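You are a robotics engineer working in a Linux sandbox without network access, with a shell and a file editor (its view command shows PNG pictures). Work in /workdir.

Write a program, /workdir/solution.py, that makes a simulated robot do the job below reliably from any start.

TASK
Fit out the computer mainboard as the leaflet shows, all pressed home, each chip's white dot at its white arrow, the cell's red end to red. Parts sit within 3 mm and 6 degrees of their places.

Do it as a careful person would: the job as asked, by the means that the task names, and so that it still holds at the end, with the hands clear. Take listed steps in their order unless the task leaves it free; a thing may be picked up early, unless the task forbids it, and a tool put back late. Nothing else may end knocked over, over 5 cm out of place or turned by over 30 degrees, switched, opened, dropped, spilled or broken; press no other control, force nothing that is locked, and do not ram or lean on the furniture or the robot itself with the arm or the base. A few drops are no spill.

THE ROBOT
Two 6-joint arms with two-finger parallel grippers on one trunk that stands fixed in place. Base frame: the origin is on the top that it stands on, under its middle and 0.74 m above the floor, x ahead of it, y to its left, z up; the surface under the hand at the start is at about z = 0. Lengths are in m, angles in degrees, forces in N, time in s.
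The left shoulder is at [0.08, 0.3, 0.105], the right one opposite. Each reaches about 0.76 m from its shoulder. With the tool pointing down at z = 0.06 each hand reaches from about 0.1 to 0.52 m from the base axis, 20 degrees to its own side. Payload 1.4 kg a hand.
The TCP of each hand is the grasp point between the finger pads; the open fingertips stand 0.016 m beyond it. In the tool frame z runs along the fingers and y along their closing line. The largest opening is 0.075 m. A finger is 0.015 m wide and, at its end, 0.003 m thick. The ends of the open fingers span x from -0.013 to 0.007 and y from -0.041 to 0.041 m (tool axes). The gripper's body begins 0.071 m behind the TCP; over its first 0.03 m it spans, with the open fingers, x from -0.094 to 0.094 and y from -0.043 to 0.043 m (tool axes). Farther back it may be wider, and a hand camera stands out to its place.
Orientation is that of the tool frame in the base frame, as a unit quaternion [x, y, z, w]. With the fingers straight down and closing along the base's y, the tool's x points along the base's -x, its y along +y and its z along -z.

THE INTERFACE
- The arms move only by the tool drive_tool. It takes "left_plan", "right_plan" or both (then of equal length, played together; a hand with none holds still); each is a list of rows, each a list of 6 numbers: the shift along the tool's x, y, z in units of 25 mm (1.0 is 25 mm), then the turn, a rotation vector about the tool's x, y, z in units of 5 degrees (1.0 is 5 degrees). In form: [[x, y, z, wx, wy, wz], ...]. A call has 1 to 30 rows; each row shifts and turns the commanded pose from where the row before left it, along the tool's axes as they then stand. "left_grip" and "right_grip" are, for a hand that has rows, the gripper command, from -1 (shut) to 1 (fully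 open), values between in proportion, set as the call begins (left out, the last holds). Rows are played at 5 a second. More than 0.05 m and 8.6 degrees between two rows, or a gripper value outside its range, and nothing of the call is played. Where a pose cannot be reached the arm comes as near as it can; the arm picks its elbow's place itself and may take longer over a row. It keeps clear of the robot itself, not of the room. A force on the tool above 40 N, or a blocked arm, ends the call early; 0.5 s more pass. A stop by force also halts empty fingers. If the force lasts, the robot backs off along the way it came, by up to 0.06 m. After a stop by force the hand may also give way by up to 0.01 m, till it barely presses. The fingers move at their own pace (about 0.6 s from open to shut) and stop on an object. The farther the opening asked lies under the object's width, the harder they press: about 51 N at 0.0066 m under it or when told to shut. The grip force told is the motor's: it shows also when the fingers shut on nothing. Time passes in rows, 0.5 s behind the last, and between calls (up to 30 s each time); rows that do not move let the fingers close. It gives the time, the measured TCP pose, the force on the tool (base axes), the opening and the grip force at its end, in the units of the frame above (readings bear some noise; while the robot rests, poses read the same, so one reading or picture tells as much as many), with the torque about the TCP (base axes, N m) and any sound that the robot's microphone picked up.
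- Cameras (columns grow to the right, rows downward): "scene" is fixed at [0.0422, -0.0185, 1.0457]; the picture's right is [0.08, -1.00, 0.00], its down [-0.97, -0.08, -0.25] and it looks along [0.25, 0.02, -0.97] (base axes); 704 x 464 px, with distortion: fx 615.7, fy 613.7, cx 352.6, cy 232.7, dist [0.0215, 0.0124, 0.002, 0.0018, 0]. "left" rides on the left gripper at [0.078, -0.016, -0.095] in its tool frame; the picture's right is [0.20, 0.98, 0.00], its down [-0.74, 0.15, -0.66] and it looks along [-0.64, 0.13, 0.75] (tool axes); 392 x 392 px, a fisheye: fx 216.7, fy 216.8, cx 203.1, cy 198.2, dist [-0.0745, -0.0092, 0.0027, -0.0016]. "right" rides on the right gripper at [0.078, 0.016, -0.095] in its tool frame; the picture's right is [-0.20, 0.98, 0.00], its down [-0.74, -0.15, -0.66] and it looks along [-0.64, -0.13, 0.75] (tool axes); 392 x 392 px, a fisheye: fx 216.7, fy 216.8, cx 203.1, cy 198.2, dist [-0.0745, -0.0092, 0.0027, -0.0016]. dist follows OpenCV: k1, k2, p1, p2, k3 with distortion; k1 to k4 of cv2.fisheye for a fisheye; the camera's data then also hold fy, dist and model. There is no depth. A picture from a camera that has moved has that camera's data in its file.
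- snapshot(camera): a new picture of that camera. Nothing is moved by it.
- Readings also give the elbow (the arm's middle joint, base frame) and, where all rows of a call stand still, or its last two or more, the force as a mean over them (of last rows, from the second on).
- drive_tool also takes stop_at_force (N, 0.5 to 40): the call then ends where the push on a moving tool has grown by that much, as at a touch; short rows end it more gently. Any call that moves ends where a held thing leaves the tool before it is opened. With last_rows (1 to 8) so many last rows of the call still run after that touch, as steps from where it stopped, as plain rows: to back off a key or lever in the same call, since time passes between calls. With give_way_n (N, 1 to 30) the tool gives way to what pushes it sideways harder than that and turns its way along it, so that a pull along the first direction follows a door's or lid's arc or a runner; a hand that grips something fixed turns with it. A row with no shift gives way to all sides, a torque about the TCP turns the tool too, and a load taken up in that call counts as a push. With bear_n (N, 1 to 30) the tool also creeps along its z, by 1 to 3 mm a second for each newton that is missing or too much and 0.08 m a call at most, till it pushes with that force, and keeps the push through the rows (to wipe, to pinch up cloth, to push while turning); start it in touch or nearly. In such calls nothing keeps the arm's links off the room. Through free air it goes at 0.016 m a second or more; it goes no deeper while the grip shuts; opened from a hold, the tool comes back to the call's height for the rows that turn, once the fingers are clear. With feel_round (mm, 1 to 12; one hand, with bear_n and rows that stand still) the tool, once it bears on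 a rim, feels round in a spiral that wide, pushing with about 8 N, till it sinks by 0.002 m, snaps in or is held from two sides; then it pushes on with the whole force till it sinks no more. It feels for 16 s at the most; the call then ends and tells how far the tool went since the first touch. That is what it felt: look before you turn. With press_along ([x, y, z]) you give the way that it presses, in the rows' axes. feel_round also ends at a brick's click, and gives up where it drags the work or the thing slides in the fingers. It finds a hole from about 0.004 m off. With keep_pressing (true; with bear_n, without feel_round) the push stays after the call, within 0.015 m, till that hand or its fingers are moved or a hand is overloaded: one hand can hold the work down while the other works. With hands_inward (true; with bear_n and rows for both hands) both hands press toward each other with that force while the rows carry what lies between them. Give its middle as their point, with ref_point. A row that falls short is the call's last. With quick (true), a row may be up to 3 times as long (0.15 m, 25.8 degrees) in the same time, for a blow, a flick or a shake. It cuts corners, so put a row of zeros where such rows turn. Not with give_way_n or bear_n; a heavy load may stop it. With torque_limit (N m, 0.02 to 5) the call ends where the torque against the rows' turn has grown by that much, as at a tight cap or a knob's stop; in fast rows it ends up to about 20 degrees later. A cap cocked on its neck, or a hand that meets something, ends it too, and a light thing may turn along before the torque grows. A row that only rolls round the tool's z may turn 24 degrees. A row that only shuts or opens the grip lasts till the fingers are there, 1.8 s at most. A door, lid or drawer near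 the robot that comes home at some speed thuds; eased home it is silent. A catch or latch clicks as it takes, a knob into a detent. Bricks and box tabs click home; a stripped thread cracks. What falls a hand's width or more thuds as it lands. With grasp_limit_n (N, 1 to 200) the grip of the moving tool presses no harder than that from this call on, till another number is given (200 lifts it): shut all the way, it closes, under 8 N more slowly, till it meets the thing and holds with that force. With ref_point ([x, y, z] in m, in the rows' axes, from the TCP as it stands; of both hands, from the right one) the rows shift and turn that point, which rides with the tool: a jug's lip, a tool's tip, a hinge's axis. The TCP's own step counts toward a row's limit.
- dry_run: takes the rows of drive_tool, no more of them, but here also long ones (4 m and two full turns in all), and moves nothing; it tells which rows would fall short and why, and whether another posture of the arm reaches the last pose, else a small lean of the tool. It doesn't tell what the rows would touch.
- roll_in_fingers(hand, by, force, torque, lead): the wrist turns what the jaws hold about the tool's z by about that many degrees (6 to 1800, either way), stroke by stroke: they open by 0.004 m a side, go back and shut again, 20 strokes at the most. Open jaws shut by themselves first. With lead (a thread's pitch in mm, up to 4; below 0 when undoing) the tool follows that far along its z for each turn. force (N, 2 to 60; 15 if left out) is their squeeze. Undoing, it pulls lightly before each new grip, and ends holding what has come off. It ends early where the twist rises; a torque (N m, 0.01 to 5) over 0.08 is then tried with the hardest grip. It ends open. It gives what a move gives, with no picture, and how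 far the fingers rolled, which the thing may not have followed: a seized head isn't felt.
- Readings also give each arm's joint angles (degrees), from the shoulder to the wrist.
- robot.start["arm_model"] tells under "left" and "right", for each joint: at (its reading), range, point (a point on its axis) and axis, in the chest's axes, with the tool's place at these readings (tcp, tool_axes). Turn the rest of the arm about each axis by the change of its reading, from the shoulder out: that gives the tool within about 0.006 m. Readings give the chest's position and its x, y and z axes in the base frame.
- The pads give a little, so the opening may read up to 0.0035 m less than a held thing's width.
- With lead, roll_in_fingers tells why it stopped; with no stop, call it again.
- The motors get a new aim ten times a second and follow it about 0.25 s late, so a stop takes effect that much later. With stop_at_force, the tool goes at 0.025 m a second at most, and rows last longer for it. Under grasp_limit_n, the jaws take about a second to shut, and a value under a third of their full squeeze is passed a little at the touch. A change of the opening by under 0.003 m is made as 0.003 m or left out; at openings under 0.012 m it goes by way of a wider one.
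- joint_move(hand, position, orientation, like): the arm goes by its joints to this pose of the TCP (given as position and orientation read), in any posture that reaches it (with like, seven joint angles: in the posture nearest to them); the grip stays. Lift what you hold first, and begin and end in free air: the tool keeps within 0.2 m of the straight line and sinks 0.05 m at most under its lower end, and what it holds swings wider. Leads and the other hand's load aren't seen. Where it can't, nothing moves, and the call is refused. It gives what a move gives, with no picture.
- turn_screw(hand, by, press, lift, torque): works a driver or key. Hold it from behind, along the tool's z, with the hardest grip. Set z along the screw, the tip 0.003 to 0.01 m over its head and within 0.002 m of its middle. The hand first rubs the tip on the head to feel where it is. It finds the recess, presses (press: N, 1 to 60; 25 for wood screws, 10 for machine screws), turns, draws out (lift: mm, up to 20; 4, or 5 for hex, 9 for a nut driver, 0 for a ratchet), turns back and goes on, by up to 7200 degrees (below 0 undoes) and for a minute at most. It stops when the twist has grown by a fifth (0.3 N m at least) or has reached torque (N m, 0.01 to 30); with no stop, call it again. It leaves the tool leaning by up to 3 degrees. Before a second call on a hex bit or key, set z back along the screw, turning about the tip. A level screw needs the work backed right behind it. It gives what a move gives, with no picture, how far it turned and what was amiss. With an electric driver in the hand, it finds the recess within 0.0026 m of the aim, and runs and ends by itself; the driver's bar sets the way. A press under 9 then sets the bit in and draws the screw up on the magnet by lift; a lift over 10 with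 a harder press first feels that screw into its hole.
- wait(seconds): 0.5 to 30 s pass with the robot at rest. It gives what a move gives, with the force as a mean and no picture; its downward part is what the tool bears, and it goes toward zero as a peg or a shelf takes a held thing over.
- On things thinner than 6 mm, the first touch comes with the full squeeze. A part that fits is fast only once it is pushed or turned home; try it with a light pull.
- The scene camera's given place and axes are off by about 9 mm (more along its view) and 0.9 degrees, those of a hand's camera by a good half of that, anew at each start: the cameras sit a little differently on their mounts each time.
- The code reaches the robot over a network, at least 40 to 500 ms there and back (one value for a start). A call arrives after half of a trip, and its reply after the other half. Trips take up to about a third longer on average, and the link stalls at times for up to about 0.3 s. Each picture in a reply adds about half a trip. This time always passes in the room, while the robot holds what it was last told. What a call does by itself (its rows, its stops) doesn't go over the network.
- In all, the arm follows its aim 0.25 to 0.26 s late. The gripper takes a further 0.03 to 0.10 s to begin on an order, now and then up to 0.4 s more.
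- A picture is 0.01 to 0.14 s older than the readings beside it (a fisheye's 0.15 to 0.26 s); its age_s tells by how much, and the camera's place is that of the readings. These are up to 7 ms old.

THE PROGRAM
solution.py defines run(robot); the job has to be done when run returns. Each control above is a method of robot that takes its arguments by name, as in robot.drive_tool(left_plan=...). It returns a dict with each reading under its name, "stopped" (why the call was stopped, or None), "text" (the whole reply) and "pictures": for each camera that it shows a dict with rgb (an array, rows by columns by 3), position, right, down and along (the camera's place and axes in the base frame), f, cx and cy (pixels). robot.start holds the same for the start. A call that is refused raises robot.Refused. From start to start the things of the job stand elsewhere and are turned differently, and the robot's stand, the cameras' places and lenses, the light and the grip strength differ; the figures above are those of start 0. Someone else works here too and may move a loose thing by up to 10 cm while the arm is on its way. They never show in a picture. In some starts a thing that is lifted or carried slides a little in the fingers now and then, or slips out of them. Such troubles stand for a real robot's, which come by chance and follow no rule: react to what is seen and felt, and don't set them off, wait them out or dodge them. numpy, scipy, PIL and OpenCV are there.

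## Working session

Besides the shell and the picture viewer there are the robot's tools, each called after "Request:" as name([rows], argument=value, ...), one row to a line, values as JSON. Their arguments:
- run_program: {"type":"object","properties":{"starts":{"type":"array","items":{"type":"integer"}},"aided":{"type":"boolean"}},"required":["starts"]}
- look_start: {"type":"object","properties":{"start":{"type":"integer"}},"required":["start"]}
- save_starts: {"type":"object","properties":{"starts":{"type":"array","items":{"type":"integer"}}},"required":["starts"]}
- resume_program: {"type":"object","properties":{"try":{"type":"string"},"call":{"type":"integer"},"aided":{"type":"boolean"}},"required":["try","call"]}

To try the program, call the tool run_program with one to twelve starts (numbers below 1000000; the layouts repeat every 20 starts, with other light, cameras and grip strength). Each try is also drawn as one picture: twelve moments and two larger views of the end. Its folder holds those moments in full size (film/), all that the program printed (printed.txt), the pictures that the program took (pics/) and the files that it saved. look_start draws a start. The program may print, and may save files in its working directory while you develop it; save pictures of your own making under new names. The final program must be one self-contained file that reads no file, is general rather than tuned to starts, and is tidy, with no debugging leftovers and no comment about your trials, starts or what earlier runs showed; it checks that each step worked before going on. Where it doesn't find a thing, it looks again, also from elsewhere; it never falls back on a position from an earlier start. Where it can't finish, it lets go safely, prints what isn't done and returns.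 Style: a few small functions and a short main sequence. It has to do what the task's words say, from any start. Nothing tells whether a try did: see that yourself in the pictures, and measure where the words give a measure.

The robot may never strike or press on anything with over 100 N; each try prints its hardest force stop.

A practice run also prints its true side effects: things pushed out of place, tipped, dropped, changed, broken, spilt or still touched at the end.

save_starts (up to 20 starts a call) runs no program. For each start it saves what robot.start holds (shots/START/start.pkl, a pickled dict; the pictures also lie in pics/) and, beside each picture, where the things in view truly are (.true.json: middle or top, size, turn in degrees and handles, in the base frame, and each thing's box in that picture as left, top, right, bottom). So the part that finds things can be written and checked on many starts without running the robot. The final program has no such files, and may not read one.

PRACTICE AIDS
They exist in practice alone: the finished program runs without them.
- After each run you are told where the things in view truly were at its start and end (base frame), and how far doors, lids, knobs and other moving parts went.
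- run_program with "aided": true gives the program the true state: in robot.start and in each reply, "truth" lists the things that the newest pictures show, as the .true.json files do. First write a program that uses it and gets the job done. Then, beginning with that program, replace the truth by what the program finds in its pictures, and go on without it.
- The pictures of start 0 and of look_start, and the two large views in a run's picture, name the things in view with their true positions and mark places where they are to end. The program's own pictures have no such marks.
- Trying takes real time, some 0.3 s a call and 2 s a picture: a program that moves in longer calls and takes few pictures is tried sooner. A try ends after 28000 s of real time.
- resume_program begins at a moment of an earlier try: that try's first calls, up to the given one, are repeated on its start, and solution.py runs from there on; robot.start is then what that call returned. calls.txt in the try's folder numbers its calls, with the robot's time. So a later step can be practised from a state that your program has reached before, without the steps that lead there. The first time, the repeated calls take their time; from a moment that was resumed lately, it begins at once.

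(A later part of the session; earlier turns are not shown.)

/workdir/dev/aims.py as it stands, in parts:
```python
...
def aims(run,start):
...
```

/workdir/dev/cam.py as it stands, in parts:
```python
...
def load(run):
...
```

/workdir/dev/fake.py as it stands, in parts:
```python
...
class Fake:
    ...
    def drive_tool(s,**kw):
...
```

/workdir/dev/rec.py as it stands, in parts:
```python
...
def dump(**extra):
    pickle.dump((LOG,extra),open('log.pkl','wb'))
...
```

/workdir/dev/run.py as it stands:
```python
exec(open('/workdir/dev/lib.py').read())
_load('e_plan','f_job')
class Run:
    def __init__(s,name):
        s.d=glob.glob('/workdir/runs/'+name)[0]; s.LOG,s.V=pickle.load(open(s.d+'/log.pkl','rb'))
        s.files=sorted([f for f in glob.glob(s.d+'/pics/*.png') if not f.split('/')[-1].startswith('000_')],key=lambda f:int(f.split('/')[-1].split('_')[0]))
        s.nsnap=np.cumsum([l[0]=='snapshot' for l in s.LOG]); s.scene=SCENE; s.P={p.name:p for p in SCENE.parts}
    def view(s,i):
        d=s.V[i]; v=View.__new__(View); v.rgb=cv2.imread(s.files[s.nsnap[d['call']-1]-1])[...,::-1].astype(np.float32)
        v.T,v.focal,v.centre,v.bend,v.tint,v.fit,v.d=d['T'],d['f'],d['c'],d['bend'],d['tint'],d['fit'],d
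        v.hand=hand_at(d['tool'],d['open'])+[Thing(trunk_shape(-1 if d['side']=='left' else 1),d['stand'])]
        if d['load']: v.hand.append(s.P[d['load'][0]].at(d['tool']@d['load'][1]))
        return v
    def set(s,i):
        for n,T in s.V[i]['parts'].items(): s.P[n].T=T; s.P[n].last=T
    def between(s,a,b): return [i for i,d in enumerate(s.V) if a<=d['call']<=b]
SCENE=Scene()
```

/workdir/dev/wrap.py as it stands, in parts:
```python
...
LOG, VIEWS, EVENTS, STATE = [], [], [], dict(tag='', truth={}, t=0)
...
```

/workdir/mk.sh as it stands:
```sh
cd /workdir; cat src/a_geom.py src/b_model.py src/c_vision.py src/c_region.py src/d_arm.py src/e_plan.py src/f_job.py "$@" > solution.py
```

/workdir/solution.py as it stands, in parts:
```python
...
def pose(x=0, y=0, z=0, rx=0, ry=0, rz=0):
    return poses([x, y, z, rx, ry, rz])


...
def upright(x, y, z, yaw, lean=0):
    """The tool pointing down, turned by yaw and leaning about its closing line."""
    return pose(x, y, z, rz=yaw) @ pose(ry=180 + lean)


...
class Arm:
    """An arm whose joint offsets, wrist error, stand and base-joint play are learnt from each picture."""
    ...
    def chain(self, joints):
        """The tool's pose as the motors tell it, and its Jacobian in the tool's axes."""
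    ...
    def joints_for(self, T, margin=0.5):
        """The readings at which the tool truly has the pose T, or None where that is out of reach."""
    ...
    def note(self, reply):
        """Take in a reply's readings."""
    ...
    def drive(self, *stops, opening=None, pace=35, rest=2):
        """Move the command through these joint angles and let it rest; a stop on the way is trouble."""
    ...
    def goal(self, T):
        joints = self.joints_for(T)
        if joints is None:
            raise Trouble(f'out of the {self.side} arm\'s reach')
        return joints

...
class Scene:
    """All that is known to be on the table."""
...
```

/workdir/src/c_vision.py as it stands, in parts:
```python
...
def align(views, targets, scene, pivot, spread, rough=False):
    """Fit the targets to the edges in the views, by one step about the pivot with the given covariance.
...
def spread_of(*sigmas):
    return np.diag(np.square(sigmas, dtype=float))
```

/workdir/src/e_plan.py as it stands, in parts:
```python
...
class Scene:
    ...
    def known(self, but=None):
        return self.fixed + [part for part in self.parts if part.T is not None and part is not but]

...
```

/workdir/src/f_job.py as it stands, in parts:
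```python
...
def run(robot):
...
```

View /workdir/tmp/a.png

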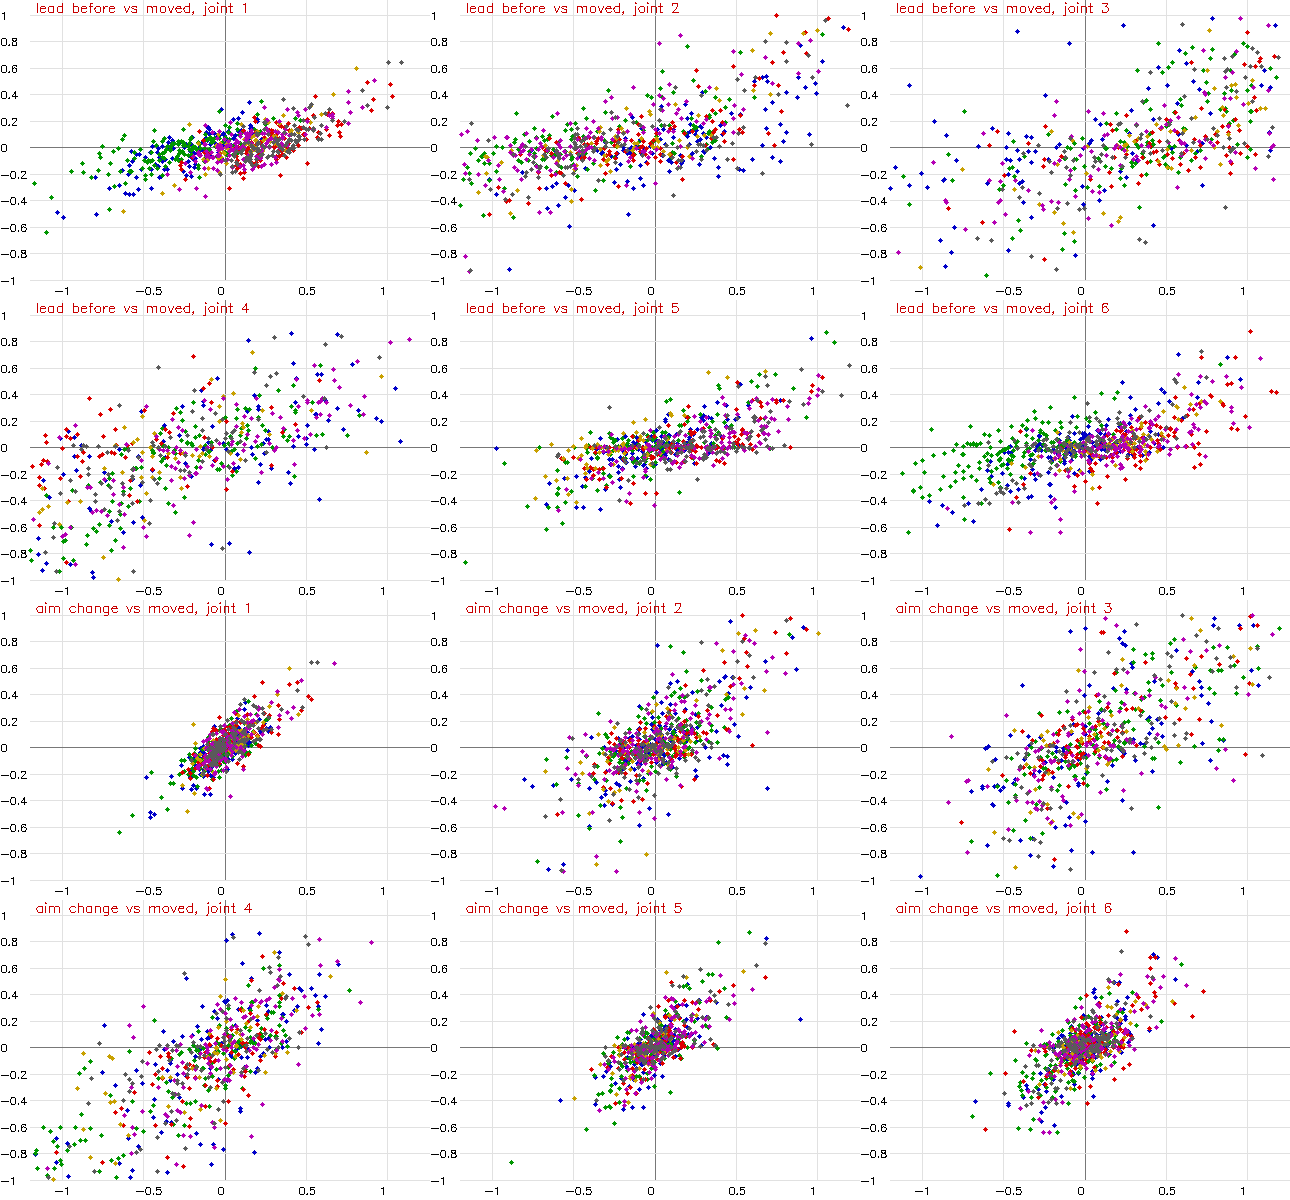

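```bash
cd /workdir && cat > /tmp/a.py <<'E'
exec(open('/workdir/dev/lib.py').read())
D=pickle.load(open('/workdir/tmp/aims.pkl','rb'))
ok=lambda d:d['rows']==2 and d['rest']==1 and abs(d['aim']-d['aim0']).max()<3 and abs(d['F']).max()<6
P=[(a,b,s) for s in D for a,b in zip(D[s],D[s][1:]) if ok(a) and ok(b) and b['n']==a['n']+1]
print(len(P))
for j in range(6):
    X=np.array([[b['aim'][j]-b['aim0'][j], b['aim0'][j]-b['j0'][j], a['aim'][j]-a['aim0'][j], a['j'][j]-a['j0'][j]]+[float((s,b['side'])==(t,u)) for t in D for u in ('left','right')] for a,b,s in P]); y=np.array([b['j'][j]-b['j0'][j] for a,b,s in P])
    c=np.linalg.lstsq(X,y,rcond=None)[0]; print(j+1,c,'res %.3f'%np.std(y-X@c),'naive %.3f'%np.std(y-X[:,0]),'none %.3f'%np.std(y))
for s,a,b in ((2,112,122),(2,140,151),(9,254,264)):
    for d in D[s]:
        if a<=d['n']<=b: print(d['n'],'%.1f'%d['t'],'daim',d['aim']-d['aim0'],'moved',d['j']-d['j0'],'lag',d['aim']-d['j'],d['F'])
    print()
E
python /tmp/a.py | sed -E 's/ +/ /g' | cut -c1-200
```

```text
516
1 [ 0.55 0.2 0.26 -0.27 0.02 0.04 -0.03 -0.02 -0.02 -0.03] res 0.077 naive 0.089 none 0.126
2 [ 0.79 0.25 -0.24 0.26 -0. 0.12 0.04 0.05 0.12 0.04] res 0.185 naive 0.220 none 0.272
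3 [ 0.8 0.19 0.22 -0.11 0.04 -0.06 -0.09 -0.06 -0.03 -0.12] res 0.300 naive 0.331 none 0.554
4 [ 0.86 0.2 0.14 -0.07 -0.03 0.02 0.11 0.03 -0.04 0.08] res 0.250 naive 0.273 none 0.525
5 [ 4.01 0.17 -3.34 3.36 -0.01 0. -0.01 0.04 -0.03 0.01] res 0.115 naive 0.129 none 0.161
6 [ 2.24 0.3 -1.51 1.52 0. 0.12 -0.06 -0.04 -0.04 0.03] res 0.121 naive 0.141 none 0.192
113 174.5 daim [-0.16 -0.14 0.97 -0.82 0.02 -0.17] moved [ 0.07 -0.24 1.29 -0.83 0.14 0.1 ] lag [-0.22 0.1 -0.41 0.14 -0.27 -0.42] [ 5.2 -6.2 1.5]
114 175.7 daim [-0.17 0.09 -0.31 0.01 -0.12 -0.27] moved [-0.09 0.32 -1.27 0.81 -0.08 -0.56] lag [-0.29 -0.13 0.55 -0.66 -0.3 -0.13] [ 0.3 0.2 -0.2]
115 176.8 daim [-0.13 -0.22 0.94 -0.8 -0.04 0.29] moved [-0.03 -0.73 2.57 -2. -0.06 0.34] lag [-0.4 0.38 -1.08 0.54 -0.28 -0.18] [ 9.8 -9.2 2. ]
116 178.2 daim [-0.11 0.51 -1.62 1.2 0.02 -0.05] moved [-0.03 0.73 -2.75 1.91 -0.03 -0.1 ] lag [-0.47 0.15 0.04 -0.16 -0.23 -0.13] [-9.7 9.4 -3.2]
117 179.3 daim [-0.07 -0.22 1.12 -0.7 0.05 0.05] moved [-0.23 -0.29 1.63 -1.06 -0.06 -0.09] lag [-0.32 0.22 -0.46 0.2 -0.12 0.01] [ 2.4 -2.8 1.7]
118 180.4 daim [ 0.15 0.06 -0.5 0.36 0.11 0.14] moved [ 0.04 0.16 -0.3 0.25 0. 0.02] lag [-0.2 0.12 -0.67 0.31 -0.02 0.13] [ 1.2 -0.5 0.1]
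119 181.5 daim [ 0.15 -0.1 -0.19 0.11 0.1 0.12] moved [ 0.03 0.14 -0.9 0.64 0.04 0.12] lag [-0.08 -0.12 0.04 -0.21 0.04 0.13] [-1.7 1.6 -1.2]
120 182.6 daim [ 0.14 -0.24 0.69 -0.52 0.06 -0. ] moved [ 0.04 -0.49 0.84 -0.71 0.01 0.01] lag [ 0.02 0.13 -0.1 -0.03 0.1 0.11] [ 7.6 -7. 2.1]
121 183.7 daim [ 0.14 0.25 -0.13 0.18 0.05 -0.02] moved [ 0.11 -0.22 1.24 -0.79 -0.01 -0.09] lag [ 0.05 0.6 -1.47 0.95 0.16 0.19] [ 1.7 -1.6 1. ]
122 185.0 daim [ 0.13 -0.09 0.86 -0.69 0.06 0.08] moved [ 0.16 0.01 -0.05 0.12 0.17 0.2 ] lag [ 0.02 0.5 -0.56 0.14 0.04 0.06] [-1.4 1.9 -1.7]

140 214.6 daim [-0.14 -0.14 1.6 -1.66 -0.28 -0.08] moved [-0.09 0.08 1.08 -1.16 -0.11 0.08] lag [-0.1 0.12 0.08 -0.11 -0.06 -0.09] [ 0.7 -0.2 0.5]
142 216.2 daim [-0.19 -0.31 1.03 -1.04 -0.37 -0.11] moved [-0.09 -0. 0.58 -0.69 -0.23 -0.09] lag [-0.2 -0.19 0.53 -0.46 -0.2 -0.11] [ 0.2 -1.1 1.1]
143 217.2 daim [-0.18 -0.31 0.45 -0.35 -0.14 -0.02] moved [-0.11 -0.32 1.04 -0.95 0. -0.1 ] lag [-0.28 -0.17 -0.06 0.13 -0.34 -0.02] [ 1.7 -1.6 0.5]
144 218.3 daim [-0.18 0.02 -0.59 0.6 -0.14 0.08] moved [-0.31 -0.03 0.01 0.14 -0.46 0.01] lag [-0.15 -0.13 -0.66 0.59 -0.03 0.05] [ 0.1 -0.2 -0.4]
145 219.4 daim [ 0.11 0.04 -0.6 0.46 0.32 0.07] moved [ 0.09 -0.05 -0.74 0.44 0.22 0.1 ] lag [-0.13 -0.04 -0.52 0.61 0.06 0.03] [ 4.1 -2.6 0.1]
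146 220.5 daim [ 0.11 0.09 0.14 0.02 0.09 -0.02] moved [-0. 0.14 -0.26 0.35 0. -0. ] lag [-0.02 -0.08 -0.13 0.27 0.15 0.01] [ 0.9 -0.9 1. ]
147 221.6 daim [ 0.11 -0.04 0.4 -0.34 0.09 -0.02] moved [-0.01 -0.01 0.11 -0.1 0. -0.01] lag [ 0.09 -0.12 0.16 0.03 0.24 -0. ] [-0.2 1.2 0.5]
148 222.7 daim [ 0.11 -0.03 0.29 -0.24 0.09 -0.01] moved [ 0.19 -0.05 0.61 -0.22 0.23 0.03] lag [ 0.01 -0.1 -0.15 0.01 0.1 -0.05] [-4.8 4.1 -1.4]
149 223.8 daim [ 0.09 0.01 -0.32 -0.02 -0.14 -0.04] moved [ 0.13 0.06 -0.2 0.03 -0. -0.03] lag [-0.03 -0.15 -0.26 -0.04 -0.04 -0.06] [-2.6 3.8 -1.9]
150 224.9 daim [-0.01 -0.05 -0.11 -0.05 -0.14 -0.01] moved [-0.04 -0.02 -0.41 -0.02 -0. -0.03] lag [-0. -0.17 0.04 -0.06 -0.18 -0.03] [-0.6 1.9 -1.2]
151 226.4 daim [-0. 0.1 1.24 -1.09 -0.14 0.03] moved [ 0.04 -0.11 1.25 -1.02 0. 0.12] lag [-0.04 0.04 0.02 -0.13 -0.32 -0.12] [1.3 0.4 0.3]

255 374.9 daim [ 0.29 0.23 0.36 -0.55 0.41 0.42] moved [ 0.34 0.14 0.37 -0.66 0.55 0.52] lag [ 0.42 -0.13 0.52 -0.32 0.46 0.76] [0.5 0.1 0.9]
256 376.0 daim [-0.05 0.09 -0.02 0.1 -0.14 -0.1 ] moved [ 0.11 -0.07 0.17 -0.21 -0.05 0.02] lag [ 0.27 0.03 0.33 -0.01 0.37 0.64] [0.1 0.5 1.7]
257 377.0 daim [-0.15 0.16 -0.19 0.31 -0.09 -0.12] moved [-0.14 0.35 0.1 -0.02 0.19 -0.05] lag [ 0.25 -0.15 0.04 0.33 0.08 0.58] [-2.2 0.9 -1.3]
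258 378.0 daim [-0.11 -0.18 -0.29 0.34 -0.28 -0.07] moved [ 0.05 0.07 -0.47 0.59 -0.16 0.04] lag [ 0.09 -0.4 0.21 0.07 -0.04 0.47] [-0.7 0.1 0. ]
259 379.1 daim [-0.13 -0.25 0.17 -0.25 -0.12 -0.11] moved [-0.12 -0.03 0.01 -0.2 -0.35 0.04] lag [ 0.07 -0.63 0.38 0.02 0.19 0.32] [ 1.2 -0.5 -0.5]
260 380.1 daim [-0.09 -0.23 0.17 -0.06 0.23 -0.15] moved [-0.11 -0.15 0.12 0.03 0.01 -0.11] lag [ 0.09 -0.71 0.43 -0.07 0.42 0.28] [ 0.6 -1.3 0.1]
261 381.1 daim [-0.05 -0.08 0.04 -0.08 0.22 -0.04] moved [ 0.02 -0.09 0.15 -0.15 0.21 0.02] lag [ 0.02 -0.7 0.32 0. 0.43 0.21] [ 1.7 0. -0.6]
262 382.2 daim [-0.06 0.01 -0.1 0.07 0.02 -0.06] moved [-0.06 0.13 -0.13 0.16 -0.05 -0.06] lag [ 0.02 -0.82 0.35 -0.09 0.5 0.22] [ 0.8 0. -0.5]
263 383.2 daim [-0.01 -0.12 0.03 -0.09 0.07 0. ] moved [ 0. -0.33 0.12 -0.19 0.06 0.01] lag [ 0. -0.6 0.26 0.02 0.5 0.2 ] [ 3.3 -1.7 0.7]
264 384.4 daim [-0.01 0.5 0.72 -0.99 0. -0.01] moved [-0.05 0.15 0.6 -0.64 0.05 0.03] lag [ 0.04 -0.25 0.38 -0.33 0.46 0.16] [-0.2 1.2 0. ]
```

```bash
cd /workdir && cat > /tmp/a.py <<'E'
exec(open('/workdir/dev/run.py').read())
r=Run('008_start2')
print(r.LOG[110][0],r.LOG[111][0],[ (k,v if len(str(v))<90 else '..') for k,v in r.LOG[113][2].items()])
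print(r.LOG[114][2]['text'][:1500])
print(r.LOG[115][2]['text'][:1500])
E
python /tmp/a.py | cut -c1-900; sed -n 110,125p runs/008_start2/calls.txt | cut -c1-200
```

```text
drive_tool snapshot [('stopped', None), ('text', '..'), ('time', 175.7), ('left_position', [0.4121, -0.0951, 0.0585]), ('left_orientation', [0.689, 0.695, -0.154, 0.137]), ('left_ft_force', [0.3, 0.2, -0.2]), ('left_moment', [0.05, 0.02, 0.04]), ('left_opening', 0.0106), ('left_gripper_force', 59.6), ('left_joint angles', [46.0, 58.5, 0.0, 32.4, 72.4, 72.8, -41.0]), ('left_elbow', [0.2298, 0.1239, 0.243]), ('right_position', [0.398, -0.2979, 0.1172]), ('right_orientation', [0.0, 1.0, 0.003, -0.018]), ('right_ft_force', [1.2, 0.5, 0.8]), ('right_moment', [0.04, -0.01, 0.01]), ('right_opening', 0.0749), ('right_gripper_force', 0.1), ('right_joint angles', [0.2, 26.7, 0.0, 73.7, 81.7, 89.7, 0.2]), ('right_elbow', [0.1991, -0.3001, 0.3409]), ("left joints allow a turn about the tool's z of", [70.0, -20.0]), ('chest position', [0.0, -0.0002, 0.105]), ('chest axes', [[1.0, 0.0, 0.0], [0.0, 1.0
time: 176.8
left_position: [0.4123, -0.0955, 0.0536]
left_orientation: [0.687, 0.697, -0.155, 0.138]
left_ft_force: [9.8, -9.2, 2.0]
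left_moment: [0.06, 0.07, -0.01]
left_opening: 0.0106
left_gripper_force: 59.9
left_joint angles: [45.9, 57.7, 0.0, 35.1, 70.2, 72.8, -40.7]
left_elbow: [0.229, 0.125, 0.2461]
right_position: [0.398, -0.2979, 0.1172]
right_orientation: [0.0, 1.0, 0.003, -0.018]
right_ft_force: [0.0, 0.1, 0.8]
right_moment: [0.0, 0.01, -0.01]
right_opening: 0.0749
right_gripper_force: 0.0
right_joint angles: [0.2, 26.7, 0.0, 73.7, 81.7, 89.7, 0.2]
right_elbow: [0.1991, -0.3001, 0.3409]
left joints allow a turn about the tool's z of: [70.0, -20.0]
chest position: [0.0, -0.0002, 0.105]
chest axes: [[1.0, 0.0, 0.0], [0.0, 1.0, 0.0], [0.0, 0.0, 1.0]]
time: 178.2
left_position: [0.4128, -0.0956, 0.0595]
left_orientation: [0.687, 0.696, -0.155, 0.139]
left_ft_force: [-9.7, 9.4, -3.2]
left_moment: [-0.08, -0.06, -0.03]
left_opening: 0.0106
left_gripper_force: 60.2
left_joint angles: [45.9, 58.7, 0.0, 31.9, 72.4, 72.7, -40.7]
left_elbow: [0.2311, 0.124, 0.242]
right_position: [0.398, -0.2979, 0.1172]
right_orientation: [0.0, 1.0, 0.003, -0.018]
right_ft_force: [0.2, 0.5, -0.4]
right_moment: [0.0, -0.02, 0.02]
right_opening: 0.0749
right_gripper_force: 0.1
right_joint angles: [0.2, 26.7, 0.0, 73.7, 81.7, 89.7, 0.2]
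right_elbow: [0.1991, -0.3001, 0.3409]
left joints allow a turn about the tool's z of: [70.0, -10.0]
chest position: [0.0, -0.0002, 0.105]
chest axes: [[1.0, 0.0, 0.0], [0.0, 1.0, 0.0], [0.0, 0.0, 1.0]]
110 171.8 s drive_tool
111 173.0 s drive_tool
112 173.2 s snapshot
113 174.5 s drive_tool
114 175.7 s drive_tool
115 176.8 s drive_tool
116 178.2 s drive_tool
117 179.3 s drive_tool
118 180.4 s drive_tool
119 181.5 s drive_tool
120 182.6 s drive_tool
121 183.7 s drive_tool
122 185.0 s drive_tool
123 188.5 s drive_tool
124 191.8 s drive_tool
125 194.5 s drive_tool
```

```bash
cd /workdir && cat > dev/ring.py <<'E'


import pickle
np.set_printoptions(precision=2, suppress=True, linewidth=200)
def run(robot):
    scene = Scene(); arm = Arm(robot, 'left', scene); scene.arms=[arm]
    F = open('ring.txt', 'w'); rng = np.random.default_rng(1); out=[]
    def rec(tag, j0, a0, t0):
        r = robot.drive_tool(left_plan=[[0]*6]); arm.note(r)
    for place in ((410, -90, 75, -90), (360, 130, 75, 90), (260, 340, 75, -90)):
        T = upright(*place, 8 if place[1] < 0 else 0)
        j = arm.joints_for(T); print(j, file=F)
        if j is None: T = upright(*place, -8); j = arm.joints_for(T)
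        if j is None: continue
        arm.drive(j)
        for k, d in enumerate([(0,0,0),(0,0,-4),(0,0,-1),(0,0,2),(1,0,0),(0,-1,0),(0,0,-1),(0,0,-6)]):
            T = pose(*d) @ T
            P0 = arm.chain(arm.joints)[0][:3, 3]
            if k: arm.drive(arm.goal(T), rest=0)
            seq = [arm.chain(arm.joints)[0][:3, 3] - P0]; js=[arm.joints]
            for _ in range(4):
                arm.drive(rest=1); seq.append(arm.chain(arm.joints)[0][:3, 3] - P0); js.append(arm.joints)
            print(d, *[s.round(1) for s in seq], 'lag', arm.aim - arm.joints, file=F, flush=True); out.append((arm.aim,js))
    pickle.dump(out,open('ring.pkl','wb'))
E
cp solution.py tmp/solution_prev.py; sh mk.sh dev/ring.py
```

```text
(no output)
```

Request:
run_program(starts=[2], aided=true)

```text
start 2: the program ran to its end; ended at 80 s after 80 calls; force stops 0; side effects: none; picture: runs/009_start2/film.png
truly, at the start (base frame, m): processor chip middle [0.393, 0.158, 0.024], turned -90.0 degrees; video chip middle [0.323, 0.246, 0.024], turned -90.0 degrees; clock crystal middle [0.253, 0.246, 0.024], turned -90.0 degrees; red-spot program chip middle [0.323, 0.158, 0.024], turned -90.0 degrees; blue-spot program chip middle [0.393, 0.246, 0.024], turned -90.0 degrees; sound chip middle [0.463, 0.158, 0.024], turned -90.0 degrees; port chip middle [0.463, 0.246, 0.024], turned -90.0 degrees; port chip middle [0.253, 0.158, 0.024], turned 90.0 degrees; clock cell middle [0.477, -0.309, 0.027], turned -90.0 degrees; ceramic fuse middle [0.482, -0.394, 0.026], turned -90.0 degrees; modulator can middle [0.291, -0.436, 0.023], turned -39.0 degrees; memory module middle [0.243, -0.329, 0.024], turned -90.0 degrees; memory module middle [0.282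, -0.329, 0.024], turned -90.0 degrees; memory module middle [0.321, -0.329, 0.024], turned -90.0 degrees; memory module middle [0.36, -0.329, 0.024], turned -90.0 degrees; heat sink middle [0.395, -0.457, 0.016], turned -93.0 degrees
truly, at the end (base frame, m): processor chip middle [0.393, 0.158, 0.024], turned -90.0 degrees; video chip middle [0.323, 0.246, 0.024], turned -90.0 degrees; clock crystal middle [0.253, 0.246, 0.024], turned -90.0 degrees; red-spot program chip middle [0.323, 0.158, 0.024], turned -90.0 degrees; blue-spot program chip middle [0.393, 0.246, 0.024], turned -90.0 degrees; sound chip middle [0.463, 0.158, 0.024], turned -90.0 degrees; port chip middle [0.463, 0.246, 0.024], turned -90.0 degrees; port chip middle [0.253, 0.158, 0.024], turned 90.0 degrees; clock cell middle [0.477, -0.309, 0.027], turned -90.0 degrees; ceramic fuse middle [0.482, -0.394, 0.026], turned -90.0 degrees; modulator can middle [0.291, -0.436, 0.023], turned -39.0 degrees; memory module middle [0.243, -0.329, 0.024], turned -90.0 degrees; memory module middle [0.282, -0.329, 0.024], turned -90.0 degrees; memory module middle [0.321, -0.329, 0.024], turned -90.0 degrees; memory module middle [0.36, -0.329, 0.024], turned -90.0 degrees; heat sink middle [0.395, -0.457, 0.016], turned -93.0 degrees
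```

```bash
cd /workdir && sed -E 's/ +/ /g; s/\[ /[/g; s/ \]/]/g' runs/009_start2/ring.txt
```

```text
None
[22.71 12.6 101.98 65.42 90. 112.75]
(0, 0, 0) [0. 0. 0.] [-0.1 0. 0.] [-0.1 0. 0.] [-0.1 0. 0.] [-0.1 0. 0.] lag [-0.09 -0.45 0.07 0.18 0.17 -0.06]
(0, 0, -4) [-0.2 0.1 -1.6] [-0. 0. -2.4] [-0. -0.1 -2.4] [-0.1 -0.1 -2.4] [-0.1 -0.1 -2.4] lag [0.01 -0.24 0.19 0.01 0.11 -0.11]
(0, 0, -1) [-1.3 0.5 -1.7] [-1.3 0.5 -1.7] [-1.3 0.5 -1.7] [-1.3 0.5 -1.7] [-1.4 0.5 -1.7] lag [0. -0.18 -0.04 -0.08 0.13 -0.12]
(0, 0, 2) [-0.4 -0.5 -0.] [-0.4 -0.5 -0.] [-0.4 -0.5 0.1] [-0.3 -0.5 0.1] [-0.3 -0.5 0.1] lag [-0.1 -0.24 -0.4 0.34 0.13 -0.22]
(1, 0, 0) [0.4 0.1 0.2] [0.2 -0.2 0.5] [0.3 -0.2 0.5] [0.3 -0.2 0.5] [0.3 -0.2 0.5] lag [-0.16 -0.01 -0.58 0.4 0.17 -0.28]
(0, -1, 0) [-0.5 -0.5 0.3] [-0.4 -0.5 0.3] [-0.4 -0.5 0.4] [-0.4 -0.5 0.4] [-0.4 -0.5 0.4] lag [-0.12 0.13 -0.66 0.34 0.17 -0.22]
(0, 0, -1) [0.2 -0.1 0.] [0.1 -0.1 0.] [0.2 -0.1 0.1] [0.2 -0.1 0.1] [0.2 -0.1 0.1] lag [-0.11 0.13 -0.41 0.09 0.17 -0.23]
(0, 0, -6) [1.7 -0.1 -3.] [1.6 -0.3 -3.] [1.5 -0.2 -3.] [1.5 -0.2 -3.] [1.5 -0.2 -3.] lag [-0.08 0.32 0.04 -0.15 0.09 -0.2]
[1.16 -14.99 128.97 66.02 90. -88.93]
(0, 0, 0) [0. 0. 0.] [-0. 0. 0.] [-0. 0. 0.] [-0. 0. -0.1] [-0. 0. -0.1] lag [-0.08 0.48 -0.31 0.24 0.07 -0.01]
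(0, 0, -4) [-1. 1. -3.6] [-1.1 0.8 -3.6] [-1.1 0.9 -3.6] [-1.1 0.9 -3.6] [-1.1 0.9 -3.7] lag [-0.03 0.54 -0.29 -0.01 0.08 -0.08]
(0, 0, -1) [0.6 0.7 -0.5] [0.6 0.4 -0.5] [0.6 0.4 -0.5] [0.6 0.4 -0.5] [0.6 0.4 -0.5] lag [0.08 0.59 -0.2 0.02 0.07 0.04]
(0, 0, 2) [-1.2 0.3 0.3] [-1.1 -0. 0.3] [-1. -0. 0.4] [-1. -0. 0.4] [-1. -0. 0.4] lag [0.15 0.43 -0.46 0.11 0.08 0.04]
(1, 0, 0) [0.7 0.3 0.1] [0.7 -0.1 -0.] [0.7 -0.1 -0.] [0.7 -0.1 -0.] [0.7 -0.1 -0.] lag [0.12 0.5 -0.51 0.09 0.08 0.01]
(0, -1, 0) [0.1 -0.6 -0.2] [0.1 -0.5 -0.2] [0.1 -0.6 -0.2] [0.1 -0.6 -0.2] [0.1 -0.6 -0.2] lag [0.26 0.47 -0.53 0.15 0.08 0.12]
(0, 0, -1) [-0. -1. 0.1] [-0. -1. 0.1] [-0. -1. 0.1] [-0. -1. 0.1] [-0. -1. 0.1] lag [0.11 0.56 -0.35 -0.13 0.08 0.08]
(0, 0, -6) [2. -0.3 -3.8] [2. -0.3 -3.8] [2. -0.3 -3.8] [2. -0.3 -3.8] [1.9 -0.3 -3.8] lag [0.04 0.4 0.28 -0.43 0.08 0.08]
```

```bash
cd /workdir && cat > dev/ring.py <<'E'


import pickle
np.set_printoptions(precision=2, suppress=True, linewidth=200)
def run(robot):
    scene = Scene(); arm = Arm(robot, 'left', scene); scene.arms=[arm]
    F = open('ring.txt', 'w'); rng = np.random.default_rng(1); out=[]
    P=lambda j=None:arm.chain(arm.joints if j is None else j)[0][:3,3]
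    j=np.array([-46.0,54,34,75,73,-41]); j[0]=46*np.sign(arm.joints_for(upright(300,100,75,0))[0])
    arm.drive(j); T=arm.T
    for k, d in enumerate([(0,0,0),(0,0,-3),(0,0,2),(1,0,0),(0,-1,0),(0,0,-1)]):
        T = pose(*d) @ T; P0 = P()
        if k: arm.drive(arm.goal(T), rest=0)
        seq = [P() - P0]
        for _ in range(3):
            arm.drive(rest=1); seq.append(P() - P0)
        print(d, *[s.round(1) for s in seq], 'lag', arm.aim - arm.joints, file=F, flush=True)
    j=arm.joints_for(upright(360,130,75,90)); arm.drive(j)
    def series(tag,f,n=10):
        E=[]
        for k in range(n): f(k); E.append(P()-P(arm.aim))
        E=np.array(E); print(tag,'mean',E.mean(0),'sd',E.std(0),'diff',np.diff(E,axis=0).std(0),file=F,flush=True)
    u=lambda k:rng.choice([-1,1],6)
    series('tiny',lambda k:arm.drive(j+0.003*u(k),rest=1))
    series('small',lambda k:arm.drive(j+0.05*u(k),rest=1))
    series('slowsmall',lambda k:arm.drive(j+0.05*u(k),rest=1,pace=0.1))
    up=arm.joints_for(upright(360,130,81,90))
    series('from above',lambda k:arm.drive(up,up+1e-3,up,j,rest=1))
    series('from above slow',lambda k:arm.drive(up,j,rest=1,pace=0.7))
    def dither(k,amps):
        s=u(k); arm.drive(*[j+a*s*(-1)**i for i,a in enumerate(amps)],j,rest=1)
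    series('dither',lambda k:dither(k,np.linspace(1.0,0.1,10)))
    series('dither2',lambda k:dither(k,np.linspace(0.7,0.2,6)))
E
sh mk.sh dev/ring.py
```

```text
(no output)
```

Request:
run_program(starts=[2], aided=true)

```text
start 2: the program ran to its end; ended at 196 s after 95 calls; force stops 0; side effects: none; picture: runs/010_start2/film.png
truly, at the start (base frame, m): processor chip middle [0.393, 0.158, 0.024], turned -90.0 degrees; video chip middle [0.323, 0.246, 0.024], turned -90.0 degrees; clock crystal middle [0.253, 0.246, 0.024], turned -90.0 degrees; red-spot program chip middle [0.323, 0.158, 0.024], turned -90.0 degrees; blue-spot program chip middle [0.393, 0.246, 0.024], turned -90.0 degrees; sound chip middle [0.463, 0.158, 0.024], turned -90.0 degrees; port chip middle [0.463, 0.246, 0.024], turned -90.0 degrees; port chip middle [0.253, 0.158, 0.024], turned 90.0 degrees; clock cell middle [0.477, -0.309, 0.027], turned -90.0 degrees; ceramic fuse middle [0.482, -0.394, 0.026], turned -90.0 degrees; modulator can middle [0.291, -0.436, 0.023], turned -39.0 degrees; memory module middle [0.243, -0.329, 0.024], turned -90.0 degrees; memory module middle [0.282, -0.329, 0.024], turned -90.0 degrees; memory module middle [0.321, -0.329, 0.024], turned -90.0 degrees; memory module middle [0.36, -0.329, 0.024], turned -90.0 degrees; heat sink middle [0.395, -0.457, 0.016], turned -93.0 degrees
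truly, at the end (base frame, m): processor chip middle [0.393, 0.158, 0.024], turned -90.0 degrees; video chip middle [0.323, 0.246, 0.024], turned -90.0 degrees; clock crystal middle [0.253, 0.246, 0.024], turned -90.0 degrees; red-spot program chip middle [0.323, 0.158, 0.024], turned -90.0 degrees; blue-spot program chip middle [0.393, 0.246, 0.024], turned -90.0 degrees; sound chip middle [0.463, 0.158, 0.024], turned -90.0 degrees; port chip middle [0.463, 0.246, 0.024], turned -90.0 degrees; port chip middle [0.253, 0.158, 0.024], turned 90.0 degrees; clock cell middle [0.477, -0.309, 0.027], turned -90.0 degrees; ceramic fuse middle [0.482, -0.394, 0.026], turned -90.0 degrees; modulator can middle [0.291, -0.436, 0.023], turned -39.0 degrees; memory module middle [0.243, -0.329, 0.024], turned -90.0 degrees; memory module middle [0.282, -0.329, 0.024], turned -90.0 degrees; memory module middle [0.321, -0.329, 0.024], turned -90.0 degrees; memory module middle [0.36, -0.329, 0.024], turned -90.0 degrees; heat sink middle [0.395, -0.457, 0.016], turned -93.0 degrees
```

```bash
cd /workdir && sed -E 's/ +/ /g; s/\[ /[/g; s/ \]/]/g' runs/010_start2/ring.txt
```

```text
(0, 0, 0) [0. 0. 0.] [0. 0. 0.] [0. 0. 0.] [0.1 0. -0.] lag [-0.16 0.12 -0.28 0.49 -0.38 -0.37]
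(0, 0, -3) [-0.1 -0.9 -1.4] [-0.1 -0.9 -1.5] [-0.1 -0.9 -1.5] [-0.1 -0.9 -1.6] lag [-0.08 0.01 0.28 -0.03 -0.04 -0.11]
(0, 0, 2) [-0.8 -0.6 0.1] [-0.4 0.2 -1.3] [-0.4 0.2 -1.3] [-0.4 0.2 -1.3] lag [-0.08 -0.1 -0.25 0.28 -0.04 -0.23]
(1, 0, 0) [1. 1.4 1.8] [1. 1.3 1.9] [1. 1.3 1.9] [1.1 1.3 1.9] lag [-0.1 0.39 -0.72 0.35 -0.14 -0.16]
(0, -1, 0) [0.1 0.1 0.4] [0.1 0.1 0.4] [0.1 0.1 0.4] [0.1 0.1 0.4] lag [-0.09 1.06 -1.92 0.97 0. -0.06]
(0, 0, -1) [0.1 -0. 0.] [0.1 -0. 0.] [0.1 -0. 0.] [0.2 -0. 0.] lag [-0.1 0.79 -1.18 0.49 0.01 -0.05]
tiny mean [0.12 -1.38 0.15] sd [0.09 0.16 0.06] diff [0.08 0.17 0.07]
small mean [-0.32 -0.07 -0.54] sd [0.27 0.43 0.43] diff [0.38 0.31 0.63]
slowsmall mean [-0.48 -0.24 0.73] sd [0.35 0.45 0.65] diff [0.48 0.61 0.65]
from above mean [0.61 -0.58 3.16] sd [0.65 0.22 0.58] diff [0.73 0.27 0.53]
from above slow mean [0.25 -0.64 2.85] sd [0.31 0.23 0.46] diff [0.31 0.38 0.72]
dither mean [-0.05 -0.42 1.2] sd [0.71 0.54 0.44] diff [1.09 0.73 0.67]
dither2 mean [0.06 -0.27 1.25] sd [0.55 0.42 0.41] diff [0.86 0.45 0.43]
```

```bash
cd /workdir && cat > /tmp/a.py <<'E'
exec(open('/workdir/dev/run.py').read())
for run in ('008_start2','008_start4','008_start9'):
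    r=Run(run)
    for side in ('left','right'):
        res={}
        for i,d in enumerate(r.V):
            if d['side']!=side or d['fit']<0.5: continue
            k=(int(round(d['open']/10)*10),bool(d['load']))
            if d['load'] and d['load'][0] in('fuse',): continue
            if len(res.setdefault(k,[]))>=7 or (k[0]>=70 and i%7): continue
            v=r.view(i); r.set(i); hand,v.hand=v.hand,[]
            o=align([v],hand[:2],r.scene.known()+hand,d['tool'],spread_of(3,3,3,0.1,0.1,0.1),False)
            if o[2]>0.3:
                w=np.array([-0.6,0,0.8]); res[k].append([o[0][:3]@w,o[0][:3]@[0.8,0,0.6],o[0][1],np.sqrt(w@o[1][:3,:3]@w),o[2],o[3]])
        print(run,side)
        for k in sorted(res):
            if res[k]: a=np.array(res[k]); print('   ',k,len(a),'along,across,y,sd,fit,n',np.median(a,0),'sd',a[:,:3].std(0))
E
python /tmp/a.py | sed -E 's/ +/ /g' | cut -c1-200
```

```text
008_start2 left
 (10, True) 6 along,across,y,sd,fit,n [-0.14 0.22 0.17 2.81 0.36 32. ] sd [0.15 0.13 0.18]
 (20, False) 7 along,across,y,sd,fit,n [-0.1 0.2 0.17 1.93 0.58 62. ] sd [0.66 0.3 0.11]
 (30, False) 6 along,across,y,sd,fit,n [ 0.39 0.12 0.2 0.9 0.94 126.5 ] sd [0.18 0.11 0.03]
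 (40, False) 5 along,across,y,sd,fit,n [ 0.39 -0.08 0.18 0.71 0.95 90. ] sd [0.22 0.14 0.02]
 (40, True) 7 along,across,y,sd,fit,n [ 0.75 -0.33 0.65 1.73 0.54 53. ] sd [0.31 0.19 0.06]
 (50, False) 4 along,across,y,sd,fit,n [ 0.68 0. 0.24 0.63 0.91 111.5 ] sd [0.27 0.06 0.03]
 (70, False) 7 along,across,y,sd,fit,n [ 0.73 -0.09 0.35 0.39 0.85 123. ] sd [0.12 0.08 0.05]
008_start2 right
 (20, True) 2 along,across,y,sd,fit,n [ 2.05 0.61 -0.31 1.82 0.43 48. ] sd [0.2 0.14 0.05]
 (30, False) 2 along,across,y,sd,fit,n [-0.03 0.52 0.07 1.46 0.7 69.5 ] sd [0.34 0.03 0.06]
 (40, False) 1 along,across,y,sd,fit,n [ 0.57 0.59 -0.16 0.87 0.74 73. ] sd [0. 0. 0.]
 (40, True) 7 along,across,y,sd,fit,n [ 1.09 0.69 -0.12 1.02 0.74 69. ] sd [0.24 0.11 0.05]
 (50, False) 7 along,across,y,sd,fit,n [ 1.18 0.77 -0.1 0.57 0.79 119. ] sd [0.27 0.09 0.02]
 (50, True) 4 along,across,y,sd,fit,n [ 0.01 0.59 -0.03 2.55 0.36 36. ] sd [0.02 0.26 0.1 ]
 (60, False) 3 along,across,y,sd,fit,n [ 0.42 0.29 -0.04 0.49 0.95 144. ] sd [0.16 0.14 0.04]
 (70, False) 7 along,across,y,sd,fit,n [ 0.3 0.4 -0.07 0.46 0.94 126. ] sd [0.25 0.17 0.02]
008_start4 left
 (10, True) 7 along,across,y,sd,fit,n [-0.08 0.09 -0.16 2.85 0.4 32. ] sd [0.19 0.54 0.33]
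 (20, False) 7 along,across,y,sd,fit,n [ 0.15 0.46 0.02 1.6 0.67 88. ] sd [0.68 0.15 0.14]
 (30, False) 7 along,across,y,sd,fit,n [ 1.04 0.56 0.16 1.05 0.89 120. ] sd [0.28 0.05 0.05]
 (40, False) 7 along,across,y,sd,fit,n [ 0.22 0.33 0. 0.61 0.94 144. ] sd [0.26 0.04 0.08]
 (50, True) 1 along,across,y,sd,fit,n [ -0.12 0.33 -0.13 0.74 0.99 113. ] sd [0. 0. 0.]
 (60, False) 2 along,across,y,sd,fit,n [ 0.36 0.2 0.04 0.45 0.96 146.5 ] sd [0.06 0.01 0.01]
 (70, False) 3 along,across,y,sd,fit,n [-0.2 -0.04 0.03 0.76 0.68 78. ] sd [0.3 0.12 0.02]
 (80, False) 7 along,across,y,sd,fit,n [ 0.31 0.11 0.05 0.61 0.85 88. ] sd [0.36 0.1 0.09]
008_start4 right
 (20, True) 2 along,across,y,sd,fit,n [-0.32 0.63 0.41 1.49 0.59 61. ] sd [0.02 0.05 0.03]
 (30, False) 4 along,across,y,sd,fit,n [ 0.42 0.23 0.03 0.97 0.86 96. ] sd [0.66 0.14 0.14]
 (40, False) 2 along,across,y,sd,fit,n [-0.28 0.04 0.22 1.83 0.92 84. ] sd [0.27 0.18 0.17]
 (40, True) 2 along,across,y,sd,fit,n [-0.39 0.44 0.5 1.65 0.76 43.5 ] sd [0.12 0.03 0.02]
 (50, False) 3 along,across,y,sd,fit,n [-1.02 0.07 0.53 0.77 0.66 95. ] sd [0.86 0.16 0.23]
 (80, False) 7 along,across,y,sd,fit,n [ 0.4 0.32 0.03 0.49 0.85 115. ] sd [0.17 0.07 0.04]
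008_start9 left
 (10, True) 7 along,across,y,sd,fit,n [-0.58 0.36 -0.46 2.68 0.41 27. ] sd [0.56 0.65 0.29]
 (20, False) 7 along,across,y,sd,fit,n [-0.65 0.16 -0.26 1.2 0.65 76. ] sd [0.62 0.51 0.11]
 (20, True) 2 along,across,y,sd,fit,n [-1.15 0.55 -0.43 2.28 0.51 37.5 ] sd [0.23 0.17 0. ]
 (30, False) 7 along,across,y,sd,fit,n [ 0.26 0.22 -0.1 0.79 0.93 125. ] sd [0.72 0.09 0.09]
 (40, False) 7 along,across,y,sd,fit,n [ 0.25 0.16 -0.03 0.45 0.94 145. ] sd [0.21 0.1 0.03]
 (50, False) 1 along,across,y,sd,fit,n [ 0.34 0.12 -0.03 0.46 0.93 144. ] sd [0. 0. 0.]
 (70, False) 7 along,across,y,sd,fit,n [-0.31 -0.2 -0.08 0.5 0.83 71. ] sd [0.29 0.13 0.12]
008_start9 right
 (20, True) 2 along,across,y,sd,fit,n [-1.08 0.19 0.48 1.32 0.44 47.5 ] sd [0.3 0.13 0.04]
 (30, False) 2 along,across,y,sd,fit,n [-0.8 -0.05 0.26 0.8 0.71 82.5 ] sd [0.81 0.03 0.2 ]
 (40, False) 1 along,across,y,sd,fit,n [-0.74 -0.27 0.05 0.91 0.73 63. ] sd [0. 0. 0.]
 (40, True) 7 along,across,y,sd,fit,n [-0.24 -0.11 0.33 1.37 0.79 54. ] sd [0.29 0.11 0.08]
 (50, False) 6 along,across,y,sd,fit,n [ -0.28 -0.27 0.05 0.49 0.88 131. ] sd [0.32 0.09 0.12]
 (70, False) 7 along,across,y,sd,fit,n [ -0.07 -0.04 -0.05 0.34 0.95 123. ] sd [0.27 0.04 0.15]
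```

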